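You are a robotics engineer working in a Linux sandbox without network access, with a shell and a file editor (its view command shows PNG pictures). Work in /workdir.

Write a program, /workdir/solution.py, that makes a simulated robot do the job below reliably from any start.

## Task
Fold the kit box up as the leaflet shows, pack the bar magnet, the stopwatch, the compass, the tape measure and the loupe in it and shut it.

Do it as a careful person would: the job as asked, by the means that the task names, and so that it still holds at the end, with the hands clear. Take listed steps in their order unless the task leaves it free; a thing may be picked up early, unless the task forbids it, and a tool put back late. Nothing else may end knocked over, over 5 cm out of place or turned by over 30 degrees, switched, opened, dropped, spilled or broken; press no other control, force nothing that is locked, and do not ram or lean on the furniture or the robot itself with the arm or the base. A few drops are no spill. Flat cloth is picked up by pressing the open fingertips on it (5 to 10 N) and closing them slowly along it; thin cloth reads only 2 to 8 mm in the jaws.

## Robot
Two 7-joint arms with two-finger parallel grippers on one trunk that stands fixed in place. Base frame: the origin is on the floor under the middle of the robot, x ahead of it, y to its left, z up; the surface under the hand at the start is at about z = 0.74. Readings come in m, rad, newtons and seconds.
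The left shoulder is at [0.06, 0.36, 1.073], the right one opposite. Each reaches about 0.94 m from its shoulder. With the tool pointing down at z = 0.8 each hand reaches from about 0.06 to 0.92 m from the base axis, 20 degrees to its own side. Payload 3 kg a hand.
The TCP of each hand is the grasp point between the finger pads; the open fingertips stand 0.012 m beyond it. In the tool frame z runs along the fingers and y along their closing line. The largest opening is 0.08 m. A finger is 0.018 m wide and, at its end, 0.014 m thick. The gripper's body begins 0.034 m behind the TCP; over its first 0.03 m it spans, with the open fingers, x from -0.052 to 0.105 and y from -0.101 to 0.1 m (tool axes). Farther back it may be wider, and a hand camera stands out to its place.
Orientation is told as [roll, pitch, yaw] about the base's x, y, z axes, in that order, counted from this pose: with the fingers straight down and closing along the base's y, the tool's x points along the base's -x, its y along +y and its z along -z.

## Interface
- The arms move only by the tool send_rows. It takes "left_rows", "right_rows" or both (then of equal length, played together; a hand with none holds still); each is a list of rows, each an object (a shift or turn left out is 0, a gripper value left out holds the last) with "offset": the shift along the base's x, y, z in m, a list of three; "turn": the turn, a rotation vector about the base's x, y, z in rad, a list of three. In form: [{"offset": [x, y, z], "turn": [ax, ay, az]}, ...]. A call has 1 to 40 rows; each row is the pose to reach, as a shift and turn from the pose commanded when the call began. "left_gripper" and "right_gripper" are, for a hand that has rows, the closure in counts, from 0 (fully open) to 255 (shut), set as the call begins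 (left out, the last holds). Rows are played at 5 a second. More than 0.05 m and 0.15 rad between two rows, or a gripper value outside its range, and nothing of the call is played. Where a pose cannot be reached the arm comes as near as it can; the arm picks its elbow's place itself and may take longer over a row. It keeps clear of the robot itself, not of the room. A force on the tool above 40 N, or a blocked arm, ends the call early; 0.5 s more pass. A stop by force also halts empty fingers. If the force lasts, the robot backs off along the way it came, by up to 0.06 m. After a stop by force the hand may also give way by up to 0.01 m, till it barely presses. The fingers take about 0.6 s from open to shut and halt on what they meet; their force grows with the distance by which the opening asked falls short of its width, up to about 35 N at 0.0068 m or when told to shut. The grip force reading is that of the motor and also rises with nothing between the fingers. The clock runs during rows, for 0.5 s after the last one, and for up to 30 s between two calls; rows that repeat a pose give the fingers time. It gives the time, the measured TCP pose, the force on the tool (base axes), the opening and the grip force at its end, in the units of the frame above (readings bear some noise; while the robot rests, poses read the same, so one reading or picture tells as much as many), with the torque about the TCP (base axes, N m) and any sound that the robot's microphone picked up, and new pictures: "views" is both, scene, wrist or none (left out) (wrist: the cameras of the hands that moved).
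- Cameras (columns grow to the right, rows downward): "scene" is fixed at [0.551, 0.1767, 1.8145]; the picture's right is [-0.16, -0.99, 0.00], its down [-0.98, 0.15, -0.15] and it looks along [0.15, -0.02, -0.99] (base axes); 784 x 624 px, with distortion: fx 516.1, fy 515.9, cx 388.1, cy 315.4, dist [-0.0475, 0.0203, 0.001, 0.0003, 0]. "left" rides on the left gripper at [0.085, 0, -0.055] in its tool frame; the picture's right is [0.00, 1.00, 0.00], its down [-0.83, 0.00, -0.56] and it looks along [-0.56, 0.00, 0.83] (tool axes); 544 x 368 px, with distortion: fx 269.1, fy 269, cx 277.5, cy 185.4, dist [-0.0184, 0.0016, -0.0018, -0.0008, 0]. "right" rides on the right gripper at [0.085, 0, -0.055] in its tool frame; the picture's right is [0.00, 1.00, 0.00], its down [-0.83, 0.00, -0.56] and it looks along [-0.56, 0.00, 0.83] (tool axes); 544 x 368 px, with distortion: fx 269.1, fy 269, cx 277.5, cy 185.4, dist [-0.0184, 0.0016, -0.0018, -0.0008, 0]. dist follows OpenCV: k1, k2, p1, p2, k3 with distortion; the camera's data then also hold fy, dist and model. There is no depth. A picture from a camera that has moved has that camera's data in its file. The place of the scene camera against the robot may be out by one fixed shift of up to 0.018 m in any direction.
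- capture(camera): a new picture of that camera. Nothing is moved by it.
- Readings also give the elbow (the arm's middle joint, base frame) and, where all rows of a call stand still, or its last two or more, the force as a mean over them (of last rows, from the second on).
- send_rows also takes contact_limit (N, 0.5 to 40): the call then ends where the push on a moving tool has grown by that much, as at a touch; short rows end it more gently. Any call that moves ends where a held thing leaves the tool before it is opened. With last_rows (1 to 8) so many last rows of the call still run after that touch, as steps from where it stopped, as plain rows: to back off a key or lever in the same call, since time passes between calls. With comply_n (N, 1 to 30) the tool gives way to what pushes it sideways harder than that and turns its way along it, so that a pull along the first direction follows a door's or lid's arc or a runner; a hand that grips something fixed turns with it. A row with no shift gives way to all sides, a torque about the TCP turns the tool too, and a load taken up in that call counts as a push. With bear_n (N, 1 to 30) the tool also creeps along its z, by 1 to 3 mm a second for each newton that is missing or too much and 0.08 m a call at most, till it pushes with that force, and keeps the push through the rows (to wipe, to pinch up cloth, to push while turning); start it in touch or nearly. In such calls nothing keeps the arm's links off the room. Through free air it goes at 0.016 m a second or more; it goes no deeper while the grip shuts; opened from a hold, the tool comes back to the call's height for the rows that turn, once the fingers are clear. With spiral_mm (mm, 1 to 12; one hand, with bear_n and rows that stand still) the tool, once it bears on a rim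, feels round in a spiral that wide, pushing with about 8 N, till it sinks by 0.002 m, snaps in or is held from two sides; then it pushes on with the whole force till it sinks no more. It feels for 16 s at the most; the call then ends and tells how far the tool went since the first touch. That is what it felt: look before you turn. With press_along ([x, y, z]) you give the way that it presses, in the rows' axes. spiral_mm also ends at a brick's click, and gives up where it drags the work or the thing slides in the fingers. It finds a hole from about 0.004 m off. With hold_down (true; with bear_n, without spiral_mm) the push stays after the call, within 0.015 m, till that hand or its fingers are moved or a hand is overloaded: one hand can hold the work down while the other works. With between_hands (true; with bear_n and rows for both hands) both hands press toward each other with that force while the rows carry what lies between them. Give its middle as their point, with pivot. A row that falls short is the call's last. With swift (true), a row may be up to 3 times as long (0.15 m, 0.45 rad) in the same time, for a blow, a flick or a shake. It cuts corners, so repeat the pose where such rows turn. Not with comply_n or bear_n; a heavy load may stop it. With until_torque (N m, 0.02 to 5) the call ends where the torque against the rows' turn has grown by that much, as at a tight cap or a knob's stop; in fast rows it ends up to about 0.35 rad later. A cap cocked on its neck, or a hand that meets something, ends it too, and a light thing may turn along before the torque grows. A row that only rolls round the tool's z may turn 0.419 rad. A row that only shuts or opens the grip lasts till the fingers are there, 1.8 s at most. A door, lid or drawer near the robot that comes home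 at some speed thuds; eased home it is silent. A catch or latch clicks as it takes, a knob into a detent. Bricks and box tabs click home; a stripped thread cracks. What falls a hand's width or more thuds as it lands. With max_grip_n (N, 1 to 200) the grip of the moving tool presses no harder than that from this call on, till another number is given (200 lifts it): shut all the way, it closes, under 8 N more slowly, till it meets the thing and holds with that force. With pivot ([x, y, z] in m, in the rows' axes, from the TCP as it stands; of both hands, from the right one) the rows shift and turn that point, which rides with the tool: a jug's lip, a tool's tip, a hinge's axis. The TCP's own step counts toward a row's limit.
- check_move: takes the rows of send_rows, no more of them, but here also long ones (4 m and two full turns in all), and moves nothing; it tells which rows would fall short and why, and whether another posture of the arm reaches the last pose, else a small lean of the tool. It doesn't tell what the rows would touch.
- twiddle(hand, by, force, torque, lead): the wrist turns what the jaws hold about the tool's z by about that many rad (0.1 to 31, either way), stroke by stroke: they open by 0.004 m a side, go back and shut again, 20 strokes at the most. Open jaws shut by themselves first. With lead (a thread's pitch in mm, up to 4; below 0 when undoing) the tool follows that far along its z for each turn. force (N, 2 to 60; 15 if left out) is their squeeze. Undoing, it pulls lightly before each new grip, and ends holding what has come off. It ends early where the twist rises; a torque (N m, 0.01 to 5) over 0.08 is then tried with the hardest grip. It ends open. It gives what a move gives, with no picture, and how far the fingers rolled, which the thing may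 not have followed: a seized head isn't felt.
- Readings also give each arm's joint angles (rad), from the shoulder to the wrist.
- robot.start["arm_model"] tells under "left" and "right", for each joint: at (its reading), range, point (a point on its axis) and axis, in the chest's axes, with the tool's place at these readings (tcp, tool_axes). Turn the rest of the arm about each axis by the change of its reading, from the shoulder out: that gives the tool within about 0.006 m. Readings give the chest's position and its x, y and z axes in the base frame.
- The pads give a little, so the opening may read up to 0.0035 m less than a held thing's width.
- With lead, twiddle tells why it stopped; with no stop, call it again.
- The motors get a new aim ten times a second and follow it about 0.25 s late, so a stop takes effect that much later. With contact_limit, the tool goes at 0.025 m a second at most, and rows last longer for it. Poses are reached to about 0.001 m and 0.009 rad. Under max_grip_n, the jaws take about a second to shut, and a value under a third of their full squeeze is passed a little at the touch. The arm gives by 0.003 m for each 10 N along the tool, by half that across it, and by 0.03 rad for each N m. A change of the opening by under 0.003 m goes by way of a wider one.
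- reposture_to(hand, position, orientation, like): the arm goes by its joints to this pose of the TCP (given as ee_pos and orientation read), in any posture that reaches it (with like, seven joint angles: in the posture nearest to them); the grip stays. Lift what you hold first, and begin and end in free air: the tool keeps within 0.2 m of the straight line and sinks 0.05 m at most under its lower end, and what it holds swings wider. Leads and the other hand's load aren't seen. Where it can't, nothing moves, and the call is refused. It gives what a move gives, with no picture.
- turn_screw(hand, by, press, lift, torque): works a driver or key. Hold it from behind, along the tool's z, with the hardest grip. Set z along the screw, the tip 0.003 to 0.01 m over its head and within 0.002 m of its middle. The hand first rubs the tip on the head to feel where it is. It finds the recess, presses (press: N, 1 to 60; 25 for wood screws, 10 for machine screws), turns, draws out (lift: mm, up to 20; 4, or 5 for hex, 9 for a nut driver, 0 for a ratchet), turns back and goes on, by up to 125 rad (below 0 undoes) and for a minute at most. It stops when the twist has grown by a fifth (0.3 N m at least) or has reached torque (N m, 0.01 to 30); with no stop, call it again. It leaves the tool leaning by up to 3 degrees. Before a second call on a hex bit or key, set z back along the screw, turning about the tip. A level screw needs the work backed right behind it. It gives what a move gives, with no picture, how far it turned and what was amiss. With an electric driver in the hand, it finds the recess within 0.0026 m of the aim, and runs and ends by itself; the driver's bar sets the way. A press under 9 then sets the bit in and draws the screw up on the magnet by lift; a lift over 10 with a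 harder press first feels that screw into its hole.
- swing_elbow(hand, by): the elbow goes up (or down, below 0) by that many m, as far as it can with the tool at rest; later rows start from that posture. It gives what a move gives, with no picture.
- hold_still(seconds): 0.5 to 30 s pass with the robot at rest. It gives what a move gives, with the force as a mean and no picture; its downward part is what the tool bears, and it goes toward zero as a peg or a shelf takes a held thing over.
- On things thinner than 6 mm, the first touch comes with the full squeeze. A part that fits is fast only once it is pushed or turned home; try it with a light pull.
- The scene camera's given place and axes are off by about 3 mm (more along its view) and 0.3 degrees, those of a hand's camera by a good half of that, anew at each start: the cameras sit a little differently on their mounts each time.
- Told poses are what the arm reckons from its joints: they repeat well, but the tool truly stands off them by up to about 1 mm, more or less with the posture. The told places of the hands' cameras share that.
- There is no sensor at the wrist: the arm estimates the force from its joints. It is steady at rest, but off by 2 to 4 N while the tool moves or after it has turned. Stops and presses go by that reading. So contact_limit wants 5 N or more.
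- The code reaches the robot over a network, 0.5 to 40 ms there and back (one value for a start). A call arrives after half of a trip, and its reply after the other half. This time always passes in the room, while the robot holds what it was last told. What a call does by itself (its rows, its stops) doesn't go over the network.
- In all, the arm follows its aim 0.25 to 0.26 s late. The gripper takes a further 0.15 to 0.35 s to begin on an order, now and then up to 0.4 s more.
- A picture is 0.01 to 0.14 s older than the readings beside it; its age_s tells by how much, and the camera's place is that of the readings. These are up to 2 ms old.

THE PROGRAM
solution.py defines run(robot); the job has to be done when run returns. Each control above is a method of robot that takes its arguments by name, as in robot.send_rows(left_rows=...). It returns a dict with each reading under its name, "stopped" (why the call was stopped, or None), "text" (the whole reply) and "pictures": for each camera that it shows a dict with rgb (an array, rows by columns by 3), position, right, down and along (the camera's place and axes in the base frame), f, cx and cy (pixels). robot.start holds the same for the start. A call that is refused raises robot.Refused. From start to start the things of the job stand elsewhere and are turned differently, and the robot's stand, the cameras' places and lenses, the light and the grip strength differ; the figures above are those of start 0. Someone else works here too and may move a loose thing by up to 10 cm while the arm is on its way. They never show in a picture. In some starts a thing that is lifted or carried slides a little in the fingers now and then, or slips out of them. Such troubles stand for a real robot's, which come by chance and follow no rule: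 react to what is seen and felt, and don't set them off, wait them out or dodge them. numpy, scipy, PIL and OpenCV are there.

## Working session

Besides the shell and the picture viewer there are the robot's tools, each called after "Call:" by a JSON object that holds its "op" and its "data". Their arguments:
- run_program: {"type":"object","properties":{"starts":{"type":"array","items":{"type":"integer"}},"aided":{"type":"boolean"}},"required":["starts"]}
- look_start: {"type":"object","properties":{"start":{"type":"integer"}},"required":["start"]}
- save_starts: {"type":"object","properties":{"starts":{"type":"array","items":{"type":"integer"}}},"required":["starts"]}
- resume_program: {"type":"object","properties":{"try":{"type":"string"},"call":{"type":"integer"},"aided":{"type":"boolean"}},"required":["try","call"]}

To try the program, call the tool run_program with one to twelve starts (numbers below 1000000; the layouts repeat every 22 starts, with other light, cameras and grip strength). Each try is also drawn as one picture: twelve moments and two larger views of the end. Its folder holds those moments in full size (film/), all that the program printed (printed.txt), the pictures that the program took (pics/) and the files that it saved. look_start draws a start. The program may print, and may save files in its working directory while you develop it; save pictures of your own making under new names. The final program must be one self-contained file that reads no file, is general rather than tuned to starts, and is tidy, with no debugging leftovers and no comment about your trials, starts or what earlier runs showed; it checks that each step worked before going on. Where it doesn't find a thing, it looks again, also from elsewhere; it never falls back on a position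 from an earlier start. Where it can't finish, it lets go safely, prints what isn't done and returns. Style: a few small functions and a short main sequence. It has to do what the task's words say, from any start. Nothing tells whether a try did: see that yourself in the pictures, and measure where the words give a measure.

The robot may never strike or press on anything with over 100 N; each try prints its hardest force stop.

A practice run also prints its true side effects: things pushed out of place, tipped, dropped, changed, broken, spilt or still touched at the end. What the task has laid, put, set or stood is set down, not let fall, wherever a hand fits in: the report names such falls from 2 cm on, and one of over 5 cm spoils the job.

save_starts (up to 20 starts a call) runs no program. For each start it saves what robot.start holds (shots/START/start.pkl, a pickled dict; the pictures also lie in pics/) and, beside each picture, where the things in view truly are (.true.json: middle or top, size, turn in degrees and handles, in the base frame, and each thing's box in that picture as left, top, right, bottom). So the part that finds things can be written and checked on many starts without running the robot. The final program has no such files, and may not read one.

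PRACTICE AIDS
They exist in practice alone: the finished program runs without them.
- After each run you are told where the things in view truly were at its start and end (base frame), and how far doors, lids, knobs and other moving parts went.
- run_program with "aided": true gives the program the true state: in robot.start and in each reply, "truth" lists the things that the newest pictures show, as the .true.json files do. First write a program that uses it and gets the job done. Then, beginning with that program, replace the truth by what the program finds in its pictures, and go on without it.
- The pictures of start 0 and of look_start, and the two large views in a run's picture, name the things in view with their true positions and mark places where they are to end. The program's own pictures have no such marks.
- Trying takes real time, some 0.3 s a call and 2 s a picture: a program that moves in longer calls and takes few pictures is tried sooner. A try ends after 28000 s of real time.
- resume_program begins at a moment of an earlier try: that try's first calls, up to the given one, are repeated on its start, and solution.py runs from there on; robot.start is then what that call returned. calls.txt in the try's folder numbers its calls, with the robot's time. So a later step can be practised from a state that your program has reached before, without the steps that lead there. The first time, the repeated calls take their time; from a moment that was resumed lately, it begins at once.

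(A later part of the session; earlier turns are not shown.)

```bash
cd /workdir && cat src/f_pack.py; cat tmp/x2.py; cat dbg.py; cat mk.py
```

```text
# ---------------------------------------------------------------- handling the things

SHOULDER, WRIST, REACH = vec(60, 360, 333), 180, 800
LOW, OVER_WALLS = 5, 12         # heights of the fingertips; from the second the gripper's body clears the box
BODY = np.array([(x, y, -46) for x in range(-52, 33, 12) for y in range(-100, 101, 10)]
                + [(x, y, -53) for x in range(45, 106, 12) for y in range(-45, 46, 10)])


def gripper(gap):
    """Points on the underside of the gripper, in its own axes."""
    fingers = [(x, s * (gap / 2 + out), z) for x in (-9, 0, 9) for s in (1, -1) for out, z in ((0, 0), (7, 0), (14, 0), (19, -23), (24, -42))]
    return np.r_[fingers, BODY]


def posed(at, points):
    return at[:3] + points @ axes(at[3:]).T


def reaches(hand, at):
    """Whether the arm has this pose of the room within its length and its wrist's turn."""
    arm = posed(at, -WRIST * Z) - SHOULDER * (1, SIDE[hand], 1)
    twist = at[3] - np.degrees(np.arctan2(arm[1], arm[0])) + 60 * SIDE[hand]
    return np.linalg.norm(arm) < REACH and abs(twist) < 150 and -80 < at[1] * SIDE[hand] < 480


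def choose_grip(rig, name, space, tilts, hands=HANDS):
    """(hand, pose) of the freest grip on a thing, tilted about the jaws' line if it lies far off."""
    thing, (x, y, direction) = THINGS[name], rig.spots[name]
    shape, options = gripper(thing.width + 18), []
    for hand, offset, flip, tilt, z in product(hands, thing.grips, (-90, 90), tilts, (LOW, OVER_WALLS - 1.5)):
        lean = lean_of(hand, turn(Z, direction + offset + flip) @ turn(Y, tilt) @ DOWNWARD)
        at = pose((x, y, z + 9 * np.sin(np.radians(abs(tilt)))), lean)
        if reaches(hand, at) and posed(at, shape)[:, 2].min() > 4:
            effort = abs(tilt) + abs(lean[0] + 45 * SIDE[hand]) / 5 + 15 * z - y * SIDE[hand] + abs(offset) * (name == 'stopwatch')
            options.append((space.crowding(posed(at, shape), 12) + effort, hand, at))
    return min(options, key=lambda option: option[0])[1:] if options else (None, None)


def pick(rig, name, space, tilts):
    """Grip a thing where a close look finds it: the hand, its pose and the thing's foot in its axes."""
    hand, at = choose_grip(rig, name, space, tilts)
    if hand is None:
        raise Trouble(f'the {name} is out of reach')
    width = THINGS[name].width
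    rig.move(hand, level(at, 240))
    for _ in range(TRIES):
        rig.move(hand, above(at, 70))
        seen = find_things(rig.views(hand), rig.box, [name])
        if not seen or np.linalg.norm((seen[name] - rig.spots[name])[:2]) > 25:
            raise Trouble(f'the {name} is no longer where it was')
        rig.spots.update(seen)
        before, (_, at) = at, choose_grip(rig, name, space, tilts, [hand])
        if at is None:
            raise Trouble(f'the {name} is out of reach')
        if np.linalg.norm((at - before)[:2]) < 10:
            break
    rig.move(hand, above(at, 70), above(at, 24), gap=width + 18, step=25)
    if rig.feel(hand, at, step=3, limit=8) > 5:
        raise Trouble(f'something is in the way of the grip on the {name}')
    if not -7 < rig.grip(hand, 0, force=20) - width < 4:
        rig.grip(hand, width + 18)
        raise Trouble(f'the grip on the {name} missed')
    at = rig.pose(hand)
    foot = place((*at[:2], rig.spots[name][2]), footprint(name) + 3 * in_box(rig.box, at) * Z)
    return hand, at, (foot - at[:3]) @ axes(at[3:])


def carry(rig, hand, name, space, foot, goal):
    """Take the held thing to the goal, as low as it safely goes, and lower it; whether it got there."""
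    start, shape = rig.pose(hand), np.r_[gripper(THINGS[name].width), foot]
    way = np.concatenate([posed(at, shape) for at in np.linspace(level(start, 0), level(goal, 0), 30)])
    height = 10 + next((z for z in range(30, 160, 5) if space.room(way + z * Z).min() > 8), 160)
    rig.move(hand, above(start, 4), level(start, height), level(goal, height), step=25)
    rig.move(hand, level(goal, height))
    return rig.feel(hand, goal, step=3, limit=8) < 8


def shift(rig, name, tilts, choose_goal, taboo=()):
    """Pick a thing up and set it down where `choose_goal` says, or else where it was."""
    space, width = rig.space(name, taboo), THINGS[name].width
    hand, start, foot = pick(rig, name, space, tilts)
    try:
        arrived = carry(rig, hand, name, space, foot, choose_goal(rig, hand, name, space, start, foot))
    except Trouble as trouble:
        print(trouble)
        arrived = False
    if not arrived and rig.gap(hand) > width - 10:
        carry(rig, hand, name, space, foot, start)
    rig.grip(hand, width + 7)
    rig.lift(hand, 70)


def parking_place(rig, hand, name, space, start, foot):
    """The nearest free place on the table at which the thing can be gripped upright."""
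    shape = gripper(THINGS[name].width + 7)
    goals = [pose((x, y * SIDE[hand], start[2] + 0.5), start[3:]) for x in np.arange(rig.edge + 70, 850, 10) for y in range(100, 421, 10)]
    return min((at for at in goals if reaches(hand, pose(at[:3] + 20 * X, (0, 0, 0))) and reaches(hand, at)), default=start,
               key=lambda at: space.crowding(posed(at, shape), 12) + space.crowding(posed(at, foot) * (1, 1, 0), 12)
               + space.crowding(posed(at, foot) + 8 * Z, 45) / 20 + np.linalg.norm(at - start))


def place_in_box(rig, hand, name, space, start, foot):
    """The thing's own slot in the box, or the nearest place that is free."""
    thing, options = THINGS[name], []
    shape = np.r_[gripper(thing.width + 7), foot]
    steps = [0, -2, 2, -4, 4, -8, 8] + [s * d for d in range(14, 115, 8) for s in (1, -1)]
    for dx, dy, spin in product(steps, steps, range(-90, 270, 15)):
        tip = vec(thing.slot[0] + dx, thing.slot[1] + dy, max(start[2] + 3, OVER_WALLS))
        if np.abs(tip[:2]).max() < 70:
            yaw = wrap(rig.box[2] + thing.slot[2] - 90 + spin + 60 * SIDE[hand], 360) - 60 * SIDE[hand]
            options.append((np.hypot(dx, dy) + abs(wrap(spin, 180)) / 3 + abs(yaw - start[3]) / 100, pose(place(rig.box, tip), (yaw, 0, 0))))
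    return min((option for option in options if reaches(hand, option[1])), default=(0, start),
               key=lambda option: option[0] + space.crowding(posed(option[1], shape), 5))[1]


def park(rig, name, taboo=()):
    shift(rig, name, (-36, -27, -18, -9, 0, 9, 18, 27, 36), parking_place, taboo)


def pack(rig, name):
    """Put a thing in the box; one that cannot be gripped upright is brought nearer first."""
    rig.survey(name)
    if in_box(rig.box, rig.spots[name]):
        return True
    space = rig.space(name)
    hand, at = choose_grip(rig, name, space, [0])
    if hand and space.room(posed(at, gripper(THINGS[name].width + 18))).min() > 3:
        shift(rig, name, [0], place_in_box)
    else:
        park(rig, name)
    return False


def clear_work_place(rig):
    """Set aside what lies where the blank is to be slid and folded."""
    rig.survey(*THINGS)
    work = rig.work_frame(AT_EDGE)
    taboo = [corners for frame in np.linspace(rig.box, work, 12) for corners, _ in box_faces(frame, {}).values()]
    taboo += [place(work, np.array(list(product((-140, x), ys, [0])))) for x, ys in ((150, (-342, 203)), (205, (-295, 150)))]
    space = Space(taboo)
    for name, spot in rig.spots.items():
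        if space.room(place(spot, rim(name))).min() == 0:
            park(rig, name, taboo)
            return False
    return True



def T(rig,cam='right',tag=''):
    o=rig.robot.capture(camera=cam); T=rig.robot.T
    tr={n:T['kit box '+m]['now'] for n,m in _TRUE.items() if 'kit box '+m in T and 'now' in T['kit box '+m]}
    tf=_true_frame(T)
    print('  T',tag,rig.robot.n,'box',tf,T.get('kit box',{}).get('tilt'),' '.join(f"{_SH(n)}={a:.1f}" for n,a in tr.items() if abs(a)>1),'F',np.array(rig.reply['left_wrist_force']),f"gap {rig.gap('left'):.1f}",rig.pose('left')[:3])
def which(rig):
    x=rig.spots['stopwatch'][0]
    return min(((815,144),(887,149),(804,154),(900,159)),key=lambda p:abs(p[0]-x))[1]
def fold_far_side(rig):
    if rig.folds.get('far side', 0) < 25:
        seesaw(rig, 'right', pose((0, -55, 0), (90, 16, 0)), FAR_SIDE)
        FAR_SIDE.bend(rig, 20, 80, seconds=0.5)
        rig.lift('right', 70)
        rig.folds['far side'] = 38
    hold_down(rig, 'right', ON_FLOOR)
    FAR_SIDE.get_behind(rig, rig.folds['far side'] - 5)
    last=which(rig); print('  target',last)
    w=rig.wait
    def wait(s): w(s); rig.wait=w; T(rig,'right','held'); T(rig,'left','held')
    rig.wait=wait
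    FAR_SIDE.bend(rig, last-110, last); T(rig,'right','rest');T(rig,'left','rest')
    rig.folds['far side']=85; rig.look('far side'); return True
def fold_front(rig):
    def hook(y, z, roll=20):
        return pose(vec(40, y, z) + 27 * axes((0, -roll, 0))[:, 1], (0, -roll, 0))
    def arc(y, z, radius, angles):
        return [hook(*(vec(y, z, 0) + radius * ray(angle))[:2]) for angle in angles]
    grip_wall(rig, 'right', pose((-86.6, -45, 28), (90, 20, 0)), rig.work_frame(AT_EDGE), vec(-5, 0, 0, 0, 0, 0))
    FRONT.get_behind(rig)
    FRONT.bend(rig, 0, 80, seconds=1, step=10); T(rig)
    rig.move('left', hook(192, 140), hook(192, 52), gap=40)
    rig.move('left', *arc(81.5, 2.5, 92, range(30, 91, 10)), step=10); T(rig)
    rig.move('left', *arc(77, 55, 39, range(100, 171, 10)), step=4); T(rig)
    rig.move('left', hook(37,53), step=4); T(rig)
    release_wall(rig, 'right')
    rig.move('right',pose((-20,-140,130),(90,20,0)),gap=80)
    rig.move('right',pose((0,-120,110),(90,20,0)))
    T(rig)
    for y,z,r in ((38,48,15),(39,44,13),(39,40,10),(40,33,6),(41,22,0)):
        rig.move('left',*[hook(y,z,r)]*2,step=3); T(rig,tag=z)
    for z in (17, 16, 13):
        rig.move('left', *[pose((40, 70, z), (0, 0, 0))] * 4, gap=26, step=4)
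        rig.move('left', *[pose((40, 77, z), (0, 0, 0))] * 8, gap=0, step=4); T(rig,tag='pinch')
        if rig.gap('left') < 11:
            break
    rig.grip('left',12); T(rig,tag='12')
    rig.feel('left',pose((40,77,3),(0,0,0))); T(rig,tag='felt')
    for f in (12,25): rig.bear('left',f); T(rig,tag=f)
    rig.grip('left',30); T(rig,tag='open')
    rig.lift('left',70); T(rig,tag='up')
    return True
STEPS[3]=('x',fold_far_side,1)
STEPS[7]=('x',fold_front,1)


# ======================= DEBUG HARNESS (never in the final file)
import zlib as _zlib, json as _json, time as _time
import builtins as _b
def print(*a):
    with open('log.txt','a') as o: _b.print(*a,file=o)
    if not str(a[0]).startswith(('  ','==')): _b.print(str(a[0])[:110],*a[1:])
np.set_printoptions(precision=1, suppress=True, linewidth=220)
_TRUE={'near side':'right side','far side':'left side','near front ear':'right front ear','far front ear':'left front ear','near back ear':'right back ear','far back ear':'left back ear','front':'front wall','top':'wall top','inner':'inner wall','back':'back wall','lid':'lid','near wing':'right lid wing','far wing':'left lid wing','flap':'lid flap'}
_SH=lambda n:''.join(w[0] for w in n.split()).upper() if ' ' in n else n[:3]
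class _Spy:
    def __init__(s,r): s.r=r; s.n=0; s.T={}; s.start=r.start; s.Refused=r.Refused; s.t=0
    def __getattr__(s,k):
        f=getattr(s.r,k)
        def g(**kw):
            s.n+=1
            try: o=f(**kw)
            except s.r.Refused as e: print('   REFUSED',s.n,k,str(e)[:300]); raise
            s.t=o.get('time',s.t)
            if k=='capture':
                tr=o.get('truth') or []
                for t in (tr['things'] if isinstance(tr,dict) else tr): s.T[t['name']]=t
            else:
                s.T={}
                odd=[l[:200] for l in o['text'].split('\n') if not l.startswith(('time','left_','right_','chest','left joints','right joints','stops so far','truth')) and 'as much as was asked' not in l]
                if odd: print('   !',s.n,k,odd)
                if o['left_elbow'][1]>0.43: print('   ! elbow',s.n,o['left_elbow'])
                if VERBOSE and k=='send_rows': print('    ',s.n,' | '.join(f"{h[0]} {np.array(o[h+'_ee_pos'])*1000-(0,0,740)} F{np.array(o[h+'_wrist_force'])} g{o[h+'_finger_gap']*1000:.1f}" for h in HANDS if h+'_rows' in kw))
            return o
        return g
def _true_frame(T):
    b=T.get('kit box')
    if not b or 'centre' not in b: return None
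    return vec(b['centre'][0]*1000,b['centre'][1]*1000,b['yaw']%360-180)
_fit_box=find_box
def find_box(*a,**k):
    out=_fit_box(*a,**k); _fit_box.last=out[2]; return out
_see=Rig.see_box
def _see_box(self,views,free):
    ok=_see(self,views,free); T=self.robot.T; tf=_true_frame(T)
    tr={n:T['kit box '+m]['now'] for n,m in _TRUE.items() if 'kit box '+m in T and 'now' in T['kit box '+m]}
    print(f"  see {self.robot.n} fit {_fit_box.last:.2f} box {self.box}",('err %s tilt %s'%(self.box-tf,T['kit box'].get('tilt')) if tf is not None else ''),' '.join(f"{_SH(n)}={self.folds[n]:.0f}" for n in free),'| true',' '.join(f"{_SH(n)}={a:.0f}" for n,a in tr.items() if abs(a)>1) if free else '')
    return ok
Rig.see_box=_see_box
_find_things=find_things
def find_things(views,frame,names):
    out=_find_things(views,frame,names); T=_SPY.T
    def err(n):
        if n not in out: return 'MISSING'
        if n in T and 'centre' in T[n]:
            d=out[n][:2]-np.array(T[n]['centre'][:2])*1000; return f"({out[n][0]:.0f},{out[n][1]:.0f}) e{d[0]:.0f},{d[1]:.0f}"
        return f"({out[n][0]:.0f},{out[n][1]:.0f})"
    print('  things',_SPY.n,' '.join(f"{n[:4]}{err(n)}" for n in names)); return out
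_carry=carry
def carry(rig,hand,name,space,foot,goal):
    print('  carry',rig.robot.n,name,hand,rig.pose(hand),f'gap {rig.gap(hand):.1f} ->',goal,'box',unplace(rig.box,goal[:3])[:2])
    ok=_carry(rig,hand,name,space,foot,goal); print('   arrived',ok,rig.pose(hand),f'gap {rig.gap(hand):.1f}') if not ok or VERBOSE else 0; return ok
_run=run
def run(robot):
    global _SPY,Rig,STEPS
    _SPY=_Spy(robot); _Rig=Rig; allsteps=STEPS
    def make(r):
        rig=_Rig(r)
        if RESUME:
            rig.edge=RESUME['edge']; rig.box=vec(*RESUME['box']); rig.frame=vec(*RESUME['frame']); rig.folds=RESUME['folds']; rig.clicks=RESUME['clicks']
            rig.mount={h:vec(*m) for h,m in RESUME['mount'].items()}; rig.spots={n:vec(*p) for n,p in RESUME['spots'].items()}; _SPY.n=RESUME['call']; rig.clutter=np.frombuffer(_zlib.decompress(bytes.fromhex(RESUME['clutter'])),np.uint8).reshape(GRID[:2]) if RESUME['clutter'] else None
        return rig
    Rig=make
    def wrap_step(i,what,f):
        def g(rig):
            print(f'== {i} {what} (call {_SPY.n}, t={_SPY.t:.0f})')
            if rig.box is not None:
                with open('states.txt','a') as o: o.write(_json.dumps(dict(step=i,call=_SPY.n,edge=float(rig.edge),box=list(map(float,rig.box)),frame=list(map(float,rig.frame)),folds={k:float(v) for k,v in rig.folds.items()},clicks=rig.clicks,clutter=_zlib.compress(rig.clutter.tobytes(),9).hex() if rig.clutter is not None else None,mount={h:list(map(float,m)) for h,m in rig.mount.items()},spots={n:list(map(float,p)) for n,p in rig.spots.items()}))+'\n')
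            ok=f(rig)
            if i==0: print('  edge',rig.edge,'mount',rig.mount)
            return ok
        return g
    STEPS=[(w,wrap_step(i,w,f),n) for i,(w,f,n) in enumerate(allsteps)][(RESUME['step'] if RESUME else 0):STOP]
    _run(_SPY)
    print('END t',_SPY.t)
"""mk.py [final] | [stop=N] [verbose] [resume=RUN:STEP[:k]]  -> solution.py"""
import sys,glob,json
a=dict((x.split('=')+[1])[:2] for x in sys.argv[1:])
src=''.join(open(f).read() for f in sorted(glob.glob('/workdir/src/*.py')))
if 'final' not in a:
    res=None
    if 'resume' in a:
        run,step,*k=a['resume'].split(':'); d=glob.glob(f'/workdir/runs/{run}*')[0]
        res=[r for r in map(json.loads,open(d+'/states.txt')) if r['step']==int(step)][int(k[0]) if k else 0]
        print('resume',d,'call',res['call'])
    src+=f"\nRESUME={res!r}\nSTOP={a.get('stop')}\nVERBOSE={'verbose' in a}\n"+open('/workdir/dbg.py').read()
    if 'extra' in a: src+=open('/workdir/'+a['extra']).read()
open('/workdir/solution.py','w').write(src); compile(src,'solution.py','exec'); print(len(src.splitlines()),'lines')
```

```bash
cd /workdir && ls runs | tail -12; cat lg.py; cat ed.py; for s in 109 110 111 112 113; do d=$(ls -d runs/042_start$s 2>/dev/null); [ -n "$d" ] && { echo "#### $s"; grep -v '^     ' $d/log.txt | cut -c1-230 | sed -n '/== 3/,$p' | head -70; }; done | head -170
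```

```text
037_start109
038_start109
039_start109
040_start110
040_start111
040_start112
040_start113
041_start110
042_start110
042_start111
042_start112
042_start113
"""lg.py RUN [start] : short log (steps repeated, odd lines)"""
import sys,glob,re,collections
for d in sorted(glob.glob(f'/workdir/runs/{sys.argv[1]}_start'+(sys.argv[2] if len(sys.argv)>2 else '*'))):
    L=open(d+'/log.txt').read().split('\n'); c=collections.Counter(int(l.split()[1]) for l in L if l.startswith('=='))
    print('#',d.split('/')[-1],' '.join(f'{k}x{v}' for k,v in c.items() if v!=(2 if 12<=k<=16 else 1)),'last',max(c))
    step=None
    for l in L:
        if l.startswith('=='): step=l.split()[1]
        elif l.startswith('   !') and 'click, click' not in l or l.startswith('   REF') or (l and not l.startswith(' ')) or 'arrived False' in l: print('  ',step,l.strip()[:170])
    print('  ',[l for l in L if l.startswith('  see')][-1][:200])
def sub(f,a,b):
    f='/workdir/src/'+f+'.py'; s=open(f).read(); assert s.count(a)==1,(f,s.count(a),a); open(f,'w').write(s.replace(a,b))
#### 110
== 3 x (call 57, t=76)
  target 144
  T held 80 box [563.  41.   1.] 0 FS=138.3 FFE=-7.7 FBE=-7.7 F [3.7 1.1 4.5] gap 80.1 [19.7 35.8 46.1]
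  T held 81 box [563.  41.   1.] 0 FS=138.3 FFE=-7.7 FBE=-7.7 F [3.7 1.1 4.5] gap 80.1 [19.7 35.8 46.1]
  T rest 84 box [563.  41.   1.] 0 FS=80.4 F [-0.4 -0.5  1.3] gap 80.1 [ 80.8  37.2 131. ]
  T rest 85 box [563.  41.   1.] 0 FS=80.4 F [-0.4 -0.5  1.3] gap 80.1 [ 80.8  37.2 131. ]
  see 89 fit 0.99 box [563.8  41.5   0.9] err [ 0.8  0.5 -0.1] tilt 0 FS=82 | true 
== 4 fold the near side up (call 89, t=143)
  see 103 fit 0.99 box [567.8  43.7   0.2] err [0.8 0.7 0.2] tilt 0 NS=76 | true 
== 5 fold the front ears in (call 103, t=182)
  see 129 fit 0.99 box [569.8  44.4   0.1] err [0.8 1.4 0.1] tilt 0 NFE=90 FFE=90 | true NFE=92 FFE=92
== 6 fold the back ears in (call 129, t=248)
  see 155 fit 0.98 box [569.8  45.    0.1] err [0.8 1.  0.1] tilt 0 NBE=95 FBE=100 | true FS=78 NFE=92 FFE=92 FBE=91
== 7 x (call 155, t=317)
  T  166 box [561.  38.   0.] 1 NS=91.3 FS=77.9 NFE=92.1 NBE=91.7 FBE=91.1 fro=36.7 top=1.4 inn=1.4 F [ 0.3 -0.6 -0.8] gap 79.7 [-71.3 143.9 147.1]
  T  169 box [562.  37.  -1.] 1 NS=91.1 FS=77.9 NFE=92.1 FFE=91.4 NBE=91.7 FBE=91.1 fro=89.8 top=4.0 inn=3.4 F [ 1.2  1.2 -1.9] gap 39.6 [ 39.5 107.   84.2]
  T  171 box [563.  32.  -3.] 0 NS=90.8 FS=79.3 NFE=116.9 FFE=97.6 NBE=91.7 FBE=91.1 fro=91.5 top=35.6 inn=37.1 F [4.1 4.7 6.9] gap 39.4 [43.1 65.7 57.8]
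  T  173 box [563.  32.  -3.] 0 NS=90.4 FS=81.7 NFE=113.6 FFE=96.7 NBE=91.7 FBE=91.1 fro=91.3 top=35.6 inn=64.7 F [ 4.9  6.7 15.5] gap 39.8 [41.6 62.4 47.7]
  T  178 box [560.  31.  -3.] 0 FS=82.7 NFE=96.9 FFE=94.1 NBE=91.7 FBE=91.1 fro=90.8 top=37.3 inn=73.7 F [ 1.  -0.4  3.9] gap 40.1 [37.1 58.5 41.7]
  T 48 180 box [562.  33.  -3.] 0 FS=82.9 NFE=90.7 FFE=89.3 NBE=91.7 FBE=91.1 fro=87.7 top=36.5 inn=83.1 F [ 0.7 -1.1  2.9] gap 40.1 [39.7 64.9 41. ]
  T 44 182 box [562.  33.  -3.] 0 FS=83.3 NFE=90.4 FFE=90.4 NBE=91.7 FBE=91.1 fro=88.8 top=35.4 inn=88.6 F [ 0.7 -1.1  5.1] gap 40.1 [40.5 64.7 38.7]
  T 40 184 box [562.  38.  -2.] 0 FS=83.5 NFE=89.5 FFE=89.5 NBE=91.6 FBE=91.0 fro=88.3 top=34.3 inn=92.8 F [ 1.7 -1.4  4.7] gap 39.9 [40.1 65.5 35.1]
  T 33 186 box [562.  43.  -2.] 0 FS=83.8 NFE=89.4 FFE=89.4 NBE=91.5 FBE=90.9 fro=88.4 top=33.2 inn=98.0 F [ 2.2 -1.5  2.9] gap 39.9 [40.3 67.  29.5]
  T 22 188 box [562.  45.  -2.] 0 FS=84.4 NFE=91.2 FFE=91.2 NBE=91.4 FBE=90.8 fro=90.1 top=33.4 inn=103.4 F [3.8 0.4 6.4] gap 40.1 [40.2 68.  23.3]
  T pinch 191 box [564.  37.   0.] 0 FS=87.6 NFE=90.0 FFE=90.0 NBE=91.1 FBE=90.6 fro=90.6 top=57.7 inn=121.6 F [2.4 0.9 2.6] gap 8.7 [39.9 76.5 14.7]
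  T 12 193 box [564.  39.   0.] 0 FS=87.5 NFE=89.9 FFE=89.9 NBE=91.0 FBE=90.5 fro=90.5 top=51.1 inn=121.8 F [ 1.9 -0.1  0.1] gap 13.3 [39.9 76.2 14.7]
  T felt 195 box [564.  39.   0.] 0 FS=87.6 NFE=89.9 FFE=89.9 NBE=91.0 FBE=90.5 fro=90.4 top=52.8 inn=120.9 F [ 0.1  1.4 -0.8] gap 12.8 [39.5 76.6 14.2]
  T 12 197 box [564.  40.   0.] 0 FS=87.7 NFE=89.9 FFE=89.9 NBE=91.0 FBE=90.5 fro=90.4 top=53.8 inn=120.2 F [-3.4  2.7 11.3] gap 12.9 [39.6 77.3 11.2]
  T 25 199 box [564.  40.   0.] 0 FS=87.9 NFE=89.9 FFE=89.9 NBE=91.0 FBE=90.5 fro=90.3 top=57.7 inn=116.3 F [-8.1  5.7 24.3] gap 13.4 [40.  77.  10.8]
  T open 201 box [564.  40.   0.] 0 FS=88.8 NFE=90.0 FFE=90.0 NBE=91.0 FBE=90.4 fro=90.5 top=80.1 inn=82.6 F [-5.2 -0.1 20.3] gap 30.4 [40.2 75.2  8.7]
  T up 203 box [567.  52.  -1.] 13 FS=87.3 NFE=89.4 FFE=89.4 NBE=91.0 FBE=90.4 fro=88.0 top=58.1 inn=93.0 bac=1.7 F [-0.3 -0.2 -1.2] gap 30.3 [38.7 77.6 68.5]
The box is folded, packed and shut.
END t 375.1
#### 111
== 3 x (call 58, t=78)
  target 149
  T held 81 box [562.  40.   1.] 0 FS=140.6 FFE=-12.4 FBE=-12.4 F [4.2 0.9 9.7] gap 80.0 [17.7 34.9 44.3]
  T held 82 box [562.  40.   1.] 0 FS=140.6 FFE=-12.4 FBE=-12.4 F [4.2 0.9 9.7] gap 80.0 [17.7 34.9 44.3]
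  T rest 85 box [562.  41.   1.] 0 FS=81.7 F [ 1.1  0.5 -0.6] gap 80.0 [ 78.8  34.7 132.4]
  T rest 86 box [562.  41.   1.] 0 FS=81.7 F [ 1.1  0.5 -0.6] gap 80.0 [ 78.8  34.7 132.4]
  see 90 fit 0.99 box [562.2  41.    1.3] err [1.2 1.  0.3] tilt 0 FS=80 | true 
== 4 fold the near side up (call 90, t=145)
  see 104 fit 0.99 box [567.6  43.1   0.4] err [ 1.6  2.1 -0.6] tilt 0 NS=100 | true NFE=-1
== 5 fold the front ears in (call 104, t=182)
  see 130 fit 0.99 box [569.3  43.6   0.3] err [2.3 1.6 0.3] tilt 0 NFE=94 FFE=90 | true NFE=91 FFE=91
== 6 fold the back ears in (call 130, t=250)
  see 156 fit 0.99 box [569.9  44.8   0.6] err [ 1.9  1.8 -0.4] tilt 0 NBE=147 FBE=87 | true FS=79 NFE=91 FFE=91
== 7 x (call 156, t=317)
  T  167 box [561.  38.   0.] 0 NS=90.5 NFE=90.8 NBE=91.7 FBE=91.4 fro=36.7 top=1.4 inn=1.4 F [ 0.3  0.1 -0.9] gap 79.8 [-71.6 143.7 147. ]
  T  170 box [561.  37.   0.] 1 NS=90.7 FS=79.1 NFE=90.8 FFE=91.0 NBE=91.7 fro=89.8 top=4.2 inn=3.3 F [-0.6  1.1 -1.7] gap 39.6 [ 39.9 107.1  84.3]
  T  172 box [562.  32.  -2.] 0 NS=90.7 FS=81.5 NFE=113.4 FFE=98.7 NBE=91.7 fro=91.4 top=49.0 inn=25.1 F [2.7 3.5 5.7] gap 39.5 [42.7 64.7 56.6]
  T  174 box [562.  33.  -2.] 0 NS=90.5 FS=83.4 NFE=108.9 FFE=97.6 NBE=91.7 fro=91.2 top=49.7 inn=49.8 F [ 2.7  3.3 12.9] gap 39.9 [41.5 62.9 47. ]
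  T  179 box [561.  33.  -2.] 0 FS=84.5 NFE=97.2 FFE=95.4 NBE=91.7 FBE=91.4 fro=90.8 top=54.2 inn=53.6 F [0.9 0.5 5. ] gap 40.0 [38.8 60.6 42.8]
  T 48 181 box [562.  34.  -2.] 0 FS=85.0 NFE=93.4 FFE=93.4 NBE=91.7 FBE=91.4 fro=89.7 top=56.5 inn=58.6 F [-0.5 -0.2  3.7] gap 40.0 [39.9 63.2 41.2]
  T 44 183 box [562.  34.  -2.] 0 FS=85.3 NFE=93.0 FFE=93.1 NBE=91.7 FBE=91.4 fro=89.8 top=56.4 inn=66.6 F [ 0.  -1.5  6.2] gap 40.2 [40.  64.8 38.5]
  T 40 185 box [562.  39.  -2.] 0 FS=85.5 NFE=89.4 FFE=89.4 NBE=91.6 FBE=91.3 fro=87.1 top=57.8 inn=69.7 F [-0.3 -2.2  3.4] gap 40.0 [39.5 66.5 33.8]
  T 33 187 box [562.  40.  -2.] 0 FS=85.6 NFE=89.4 FFE=89.4 NBE=91.5 FBE=91.3 fro=87.3 top=57.5 inn=74.7 F [-0.3 -1.1  3.5] gap 40.0 [40.2 66.6 30.4]
  T 22 189 box [562.  45.  -1.] 0 FS=86.0 NFE=89.9 FFE=89.9 NBE=91.4 FBE=91.1 fro=88.2 top=56.3 inn=83.5 F [0.2 0.7 2.2] gap 40.4 [39.5 68.8 21.3]
   ! 190 send_rows ['stopped in row 5 (left hand): the held thing left the tool; the commanded pose is now the measured one']
stopped in row 5 (left hand): the held thing left the tool; the commanded pose is now the measured one
Could not x: it did not work in 1 tries.
Not done: x
END t 375.1
#### 112
== 3 x (call 74, t=102)
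  target 154
  T held 97 box [564.  40.   1.] 0 FS=146.1 FFE=-27.4 FBE=-27.4 F [ 5.8  0.8 13.4] gap 80.1 [16.4 35.5 41.7]
  T held 98 box [564.  40.   1.] 0 FS=146.1 FFE=-27.4 FBE=-27.4 F [ 5.8  0.8 13.4] gap 80.1 [16.4 35.5 41.7]
  T rest 101 box [564.  40.   1.] 0 FS=85.0 FFE=-11.7 FBE=-11.7 F [1.1 0.1 6.3] gap 80.1 [ 75.1  34.6 132.7]
  T rest 102 box [564.  40.   1.] 0 FS=85.0 FFE=-11.7 FBE=-11.7 F [1.1 0.1 6.3] gap 80.1 [ 75.1  34.6 132.7]
  see 106 fit 0.97 box [564.4  42.    0.8] err [ 0.4  2.  -0.2] tilt 0 FS=86 | true FFE=-12 FBE=-12
== 4 fold the near side up (call 106, t=170)
  see 120 fit 0.98 box [568.3  43.1   0.1] err [1.3 2.1 0.1] tilt 0 NS=76 | true FFE=-12 FBE=-12
== 5 fold the front ears in (call 120, t=210)
  see 146 fit 0.98 box [569.9  43.4  -0. ] err [ 0.9  1.4 -0. ] tilt 0 NFE=90 FFE=90 | true NFE=91 FFE=91 FBE=-12
== 6 fold the back ears in (call 146, t=274)
  see 172 fit 0.98 box [568.   43.8  -0.5] err [ 1.   1.8 -0.5] tilt 0 NBE=90 FBE=93 | true FS=82 NFE=91 FFE=91
== 7 x (call 172, t=343)
  T  183 box [561.  38.   0.] 0 NS=90.0 NFE=90.9 NBE=91.5 FBE=90.9 fro=36.0 top=1.4 inn=1.4 F [ 0.6 -1.3  0.3] gap 80.1 [-70.8 144.1 146.6]
  T  186 box [562.  36.  -1.] 1 NS=90.8 FS=81.5 NFE=90.9 FFE=91.0 NBE=91.5 fro=89.5 top=4.0 inn=3.1 F [ 0.1  3.8 -2. ] gap 39.5 [ 39.8 107.1  85. ]
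  T  188 box [562.  33.  -3.] 0 NS=90.9 FS=83.0 NFE=111.6 FFE=99.2 NBE=91.5 fro=91.3 top=58.8 inn=12.6 F [3.  2.7 4.7] gap 39.5 [41.5 64.4 56.5]
  T  190 box [562.  33.  -3.] 0 NS=90.6 FS=83.8 NFE=109.1 FFE=97.9 NBE=91.5 fro=91.2 top=54.1 inn=42.9 F [ 1.3  7.7 13.1] gap 39.8 [41.5 63.4 47.5]
  T  195 box [560.  31.  -3.] 0 FS=85.4 NFE=97.6 FFE=95.9 NBE=91.5 FBE=90.9 fro=90.8 top=61.9 inn=42.4 F [-3.2  2.1  6.9] gap 40.3 [39.  60.7 43.5]
  T 48 197 box [560.  31.  -3.] 0 FS=86.7 NFE=93.5 FFE=93.5 NBE=91.5 FBE=90.9 fro=89.7 top=69.4 inn=46.2 F [-1.  -1.1  5. ] gap 40.6 [39.5 63.4 40.7]
  T 44 199 box [561.  32.  -3.] 0 FS=87.9 NFE=92.9 FFE=92.9 NBE=91.5 FBE=90.9 fro=89.8 top=77.3 inn=45.8 F [-0.9 -0.5  3.6] gap 40.3 [40.5 64.8 37.7]
  T 40 201 box [561.  34.  -3.] 0 FS=88.4 NFE=89.4 FFE=89.4 NBE=91.4 FBE=90.8 fro=87.1 top=83.9 inn=43.3 F [ 0.3 -1.3  3.8] gap 40.3 [39.4 66.4 35.1]
  T 33 203 box [561.  42.  -2.] 0 FS=88.7 NFE=89.4 FFE=89.4 NBE=91.3 FBE=90.7 fro=87.4 top=87.1 inn=43.2 F [ 0.6 -0.6  0.9] gap 40.3 [40.1 67.3 29.3]
  T 22 205 box [562.  44.  -2.] 0 FS=89.1 NFE=89.5 FFE=89.5 NBE=91.2 FBE=90.6 fro=87.8 top=89.8 inn=48.6 F [ 0.8  1.1 -0.7] gap 40.0 [39.9 68.5 21.2]
  T pinch 208 box [564.  42.   0.] 0 FS=88.6 NFE=90.3 FFE=89.9 NBE=91.0 FBE=90.4 fro=89.4 top=80.2 inn=86.3 F [ 0.3 -1.9 -0.3] gap 17.6 [40.3 76.8 18.1]
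  T pinch 211 box [564.  39.   0.] 0 FS=88.3 NFE=90.2 FFE=90.0 NBE=90.8 FBE=90.2 fro=89.8 top=70.5 inn=103.5 F [ 0.5  0.1 -0.8] gap 12.9 [40.7 76.3 16.2]
  T pinch 214 box [564.  37.   0.] 0 FS=88.4 NFE=89.6 FFE=89.6 NBE=90.7 FBE=90.0 fro=89.9 top=70.9 inn=109.2 F [-1.3  0.6 -3.3] gap 9.0 [39.8 76.8 12.6]
  T 12 216 box [564.  38.   0.] 0 FS=88.4 NFE=89.6 FFE=89.6 NBE=90.7 FBE=90.0 fro=89.8 top=71.9 inn=106.9 F [-0.1  0.4 -3.6] gap 12.0 [39.8 76.8 12.6]
  T felt 218 box [564.  38.   0.] 0 FS=88.5 NFE=89.6 FFE=89.6 NBE=90.7 FBE=90.0 fro=89.7 top=72.6 inn=106.2 F [ 0.4 -1.1  3.7] gap 12.0 [39.9 76.6  9.5]
   ! 219 send_rows ['heard: click, click']
  T 12 220 box [564.  38.   0.] 0 FS=88.8 NFE=90.0 FFE=90.0 NBE=90.7 FBE=90.0 fro=89.9 top=80.9 inn=98.2 F [-2.8  0.6 13.4] gap 12.3 [40.7 75.9  8.3]
  T 25 222 box [565.  38.   0.] 0 FS=89.1 NFE=89.8 FFE=89.8 NBE=90.7 FBE=90.0 fro=90.0 top=88.0 inn=91.1 F [-6.8  0.2 23.9] gap 12.6 [41.1 75.5  7.4]
  T open 224 box [565.  38.   0.] 0 FS=89.2 NFE=90.5 FFE=90.5 NBE=90.7 FBE=90.0 fro=90.5 top=88.6 inn=90.6 F [-4.5  0.3 26. ] gap 29.7 [41.2 75.   7.3]
  T up 226 box [564.  38.   0.] 0 FS=89.2 NFE=89.6 FFE=89.6 NBE=90.7 FBE=90.0 fro=89.4 top=88.6 inn=90.6 F [-0.5 -1.1  1.2] gap 29.7 [39.7 76.8 66.9]
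The box is folded, packed and shut.
END t 410.9
#### 113
== 3 x (call 63, t=84)
   ! 75 send_rows ['stopped in row 2 (right hand): the force on the tool passed its limit at 40 N (the readings are from after the stop); the commanded pose is now the measured one']
stopped in row 2 (right hand): the force on the tool passed its limit at 40 N (the readings are from after the stop); the commanded pose is now the measured one
Could not x: it did not work in 1 tries.
Not done: x; fold the near side up; fold the front ears in; fold the back ears in; x
END t 126.3
```

```bash
cd /workdir && sed -n '/== 3/,$p' runs/042_start113/log.txt | cut -c1-200; echo; sed -n '/== 3/,/== 4/p' runs/042_start112/log.txt | cut -c1-200; echo;  sed -n '/== 3/,/== 4/p' runs/042_start111/log.txt | cut -c1-200 | head -24
```

```text
== 3 x (call 63, t=84)
     64 l [675.7  77.2 128.6] F[ 0.2  0.9 -0.1] g80.0
     65 r [544.7 -15.5 121.7] F[ 1.   0.9 -0.9] g80.0
     66 r [544.5 -16.2  22.9] F[-0.4  1.8 -1.1] g80.0
     67 r [543.7 -16.   17.2] F[ 1.4 -0.3  0.1] g80.0
     68 r [544.  -15.9  17. ] F[-1.8 -2.  11.4] g80.0
     69 r [541.1 -16.   20.5] F[-0.7 -2.7 13. ] g80.0
     70 l [682.   79.6  66.2] F[ 1.6 -2.4 -0.8] g80.0
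     71 l [662.1  80.3  33. ] F[ 4.7 -0.6  1.6] g80.0
     72 r [544.9 -15.5  18.2] F[-2.7 -2.7 20.9] g80.0
     73 l [628.2  79.9  66.3] F[ 5.3  1.3 -5. ] g80.0
   ! 75 send_rows ['stopped in row 2 (right hand): the force on the tool passed its limit at 40 N (the readings are from after the stop); the commanded pose is now the measured one']
     75 l [630.5  80.1  66.1] F[ 3.1  1.1 -1.4] g80.0
stopped in row 2 (right hand): the force on the tool passed its limit at 40 N (the readings are from after the stop); the commanded pose is now the measured one
Could not x: it did not work in 1 tries.
Not done: x; fold the near side up; fold the front ears in; fold the back ears in; x
     76 l [657.9 192.4 134.4] F[ 1.5 -0.5 -2. ] g80.0
     77 r [ 545.7 -193.6  136. ] F[0.4 1.1 1.3] g80.0
     78 l [660.2 191.8 140.5] F[ 0.2 -1.3 -0.3] g80.0
     79 r [ 545.7 -193.3  141.8] F[-0.2  0.6  0.5] g80.0
     80 l [590.1 250.1 351.6] F[-0.1 -1.8 -1.1] g80.0 | r [ 590.3 -250.2  352.2] F[-0.8 -2.   1.6] g80.0
END t 126.3

== 3 x (call 74, t=102)
     75 l [670.3  75.1 128.4] F[ 1.6 -1.9  4.2] g80.1
     76 r [543.7 -18.4 121.4] F[ 2.6 -1.7  3.1] g79.8
     77 r [542.4 -17.8  23. ] F[ 2.3 -2.6  4.2] g79.8
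     78 r [543.5 -19.   17.3] F[-0.3  0.7  0.1] g79.8
     79 r [543.7 -18.8  17. ] F[-4.3 -0.4 11.6] g79.8
     80 r [540.8 -18.6  20.4] F[-0.9 -1.7 12.2] g80.1
     81 l [675.8  77.4  65.3] F[-0.2  1.   5.4] g80.1
     82 l [656.5  77.8  32.7] F[1.7 0.6 4.3] g80.1
     83 r [544.7 -18.4  18. ] F[-5.6 -2.1 21. ] g79.8
     84 l [622.8  78.3  66.7] F[5.4 1.2 0.3] g80.1
     86 l [670.9  79.2  67.3] F[1.5 0.  6.8] g80.1
     87 l [671.1  79.8 126.9] F[ 2.2 -0.7  4.1] g80.1
     88 r [543.2 -19.   75. ] F[ 1.4  0.8 -1.2] g79.8
     89 r [563.3 -61.5 123.6] F[-2.8  0.3 -3.5] g79.8
     90 r [562.5 -62.3  20.2] F[-2.9  0.6 -2.3] g79.8
     91 r [563.2 -62.   16.1] F[-1.1 -0.5  0.7] g79.8
     92 r [564.1 -61.1  15.3] F[-6.4 -5.2 23. ] g79.5
     93 l [686.7  86.3  96.9] F[1.  0.3 4.5] g80.1
     94 l [663.3  74.9  36.4] F[ 1.7 -0.9  5.5] g80.1
  target 154
     95 l [583.3  77.7  54.3] F[ 8.5  0.5 16. ] g80.1
  T held 97 box [564.  40.   1.] 0 FS=146.1 FFE=-27.4 FBE=-27.4 F [ 5.8  0.8 13.4] gap 80.1 [16.4 35.5 41.7]
  T held 98 box [564.  40.   1.] 0 FS=146.1 FFE=-27.4 FBE=-27.4 F [ 5.8  0.8 13.4] gap 80.1 [16.4 35.5 41.7]
     99 l [640.9  76.8  83.6] F[2.1 0.1 6. ] g80.1
     100 l [641.1  77.2 143.6] F[1.1 0.1 6.3] g80.1
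  T rest 101 box [564.  40.   1.] 0 FS=85.0 FFE=-11.7 FBE=-11.7 F [1.1 0.1 6.3] gap 80.1 [ 75.1  34.6 132.7]
  T rest 102 box [564.  40.   1.] 0 FS=85.0 FFE=-11.7 FBE=-11.7 F [1.1 0.1 6.3] gap 80.1 [ 75.1  34.6 132.7]
     103 l [599.4 195.2 253.8] F[-1.2  1.7  1. ] g80.1 | r [ 597.1 -196.7  243.9] F[-1.7 -0.6  0. ] g79.8
  see 106 fit 0.97 box [564.4  42.    0.8] err [ 0.4  2.  -0.2] tilt 0 FS=86 | true FFE=-12 FBE=-12
== 4 fold the near side up (call 106, t=170)

== 3 x (call 58, t=78)
     59 l [670.4  75.8 128.7] F[0.5 1.5 0.6] g80.0
     60 r [543.7 -18.6 121.1] F[ 1.7 -0.5  1.5] g80.0
     61 r [543.7 -17.9  23.6] F[-0.9 -0.5  0.1] g80.0
     62 r [543.8 -18.1  17.3] F[0.5 0.5 2. ] g80.0
     63 r [544.2 -18.1  17. ] F[-1.4  0.1 11.9] g79.7
     64 r [541.1 -18.   20.4] F[ 2.5 -0.7 11.3] g80.0
     65 l [676.1  78.6  65.5] F[0.5 1.6 1.2] g80.0
     66 l [655.2  77.8  32.7] F[1.  1.3 1.2] g80.0
     67 r [545.5 -17.5  17.3] F[-5.5 -2.5 20.5] g79.7
     68 l [622.9  77.8  66.9] F[ 4.7  0.8 -2.1] g80.0
     70 l [670.3  81.3  68.2] F[ 0.1  1.5 -0.9] g80.0
     71 l [670.6  82.  128.1] F[1.1 1.  0.8] g80.0
     72 r [543.7 -18.7  76. ] F[ 0.1  0.6 -0.3] g80.0
     73 r [563.5 -62.  121.6] F[-1.   3.8 -1.7] g80.0
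     74 r [563.8 -61.6  21. ] F[ 0.3  2.4 -1. ] g80.0
     75 r [563.8 -61.4  15.5] F[ 1.1 -1.1 -0.2] g80.0
     76 r [564.9 -61.   14.9] F[-5.9 -4.5 21.2] g80.0
     77 l [686.9  86.5  96.1] F[0.7 1.2 0.9] g80.0
     78 l [662.4  76.1  36.8] F[0.9 1.6 0.9] g80.0
  target 149
     79 l [584.2  77.4  56.6] F[ 4.2  0.3 10.3] g80.0
  T held 81 box [562.  40.   1.] 0 FS=140.6 FFE=-12.4 FBE=-12.4 F [4.2 0.9 9.7] gap 80.0 [17.7 34.9 44.3]
  T held 82 box [562.  40.   1.] 0 FS=140.6 FFE=-12.4 FBE=-12.4 F [4.2 0.9 9.7] gap 80.0 [17.7 34.9 44.3]
```

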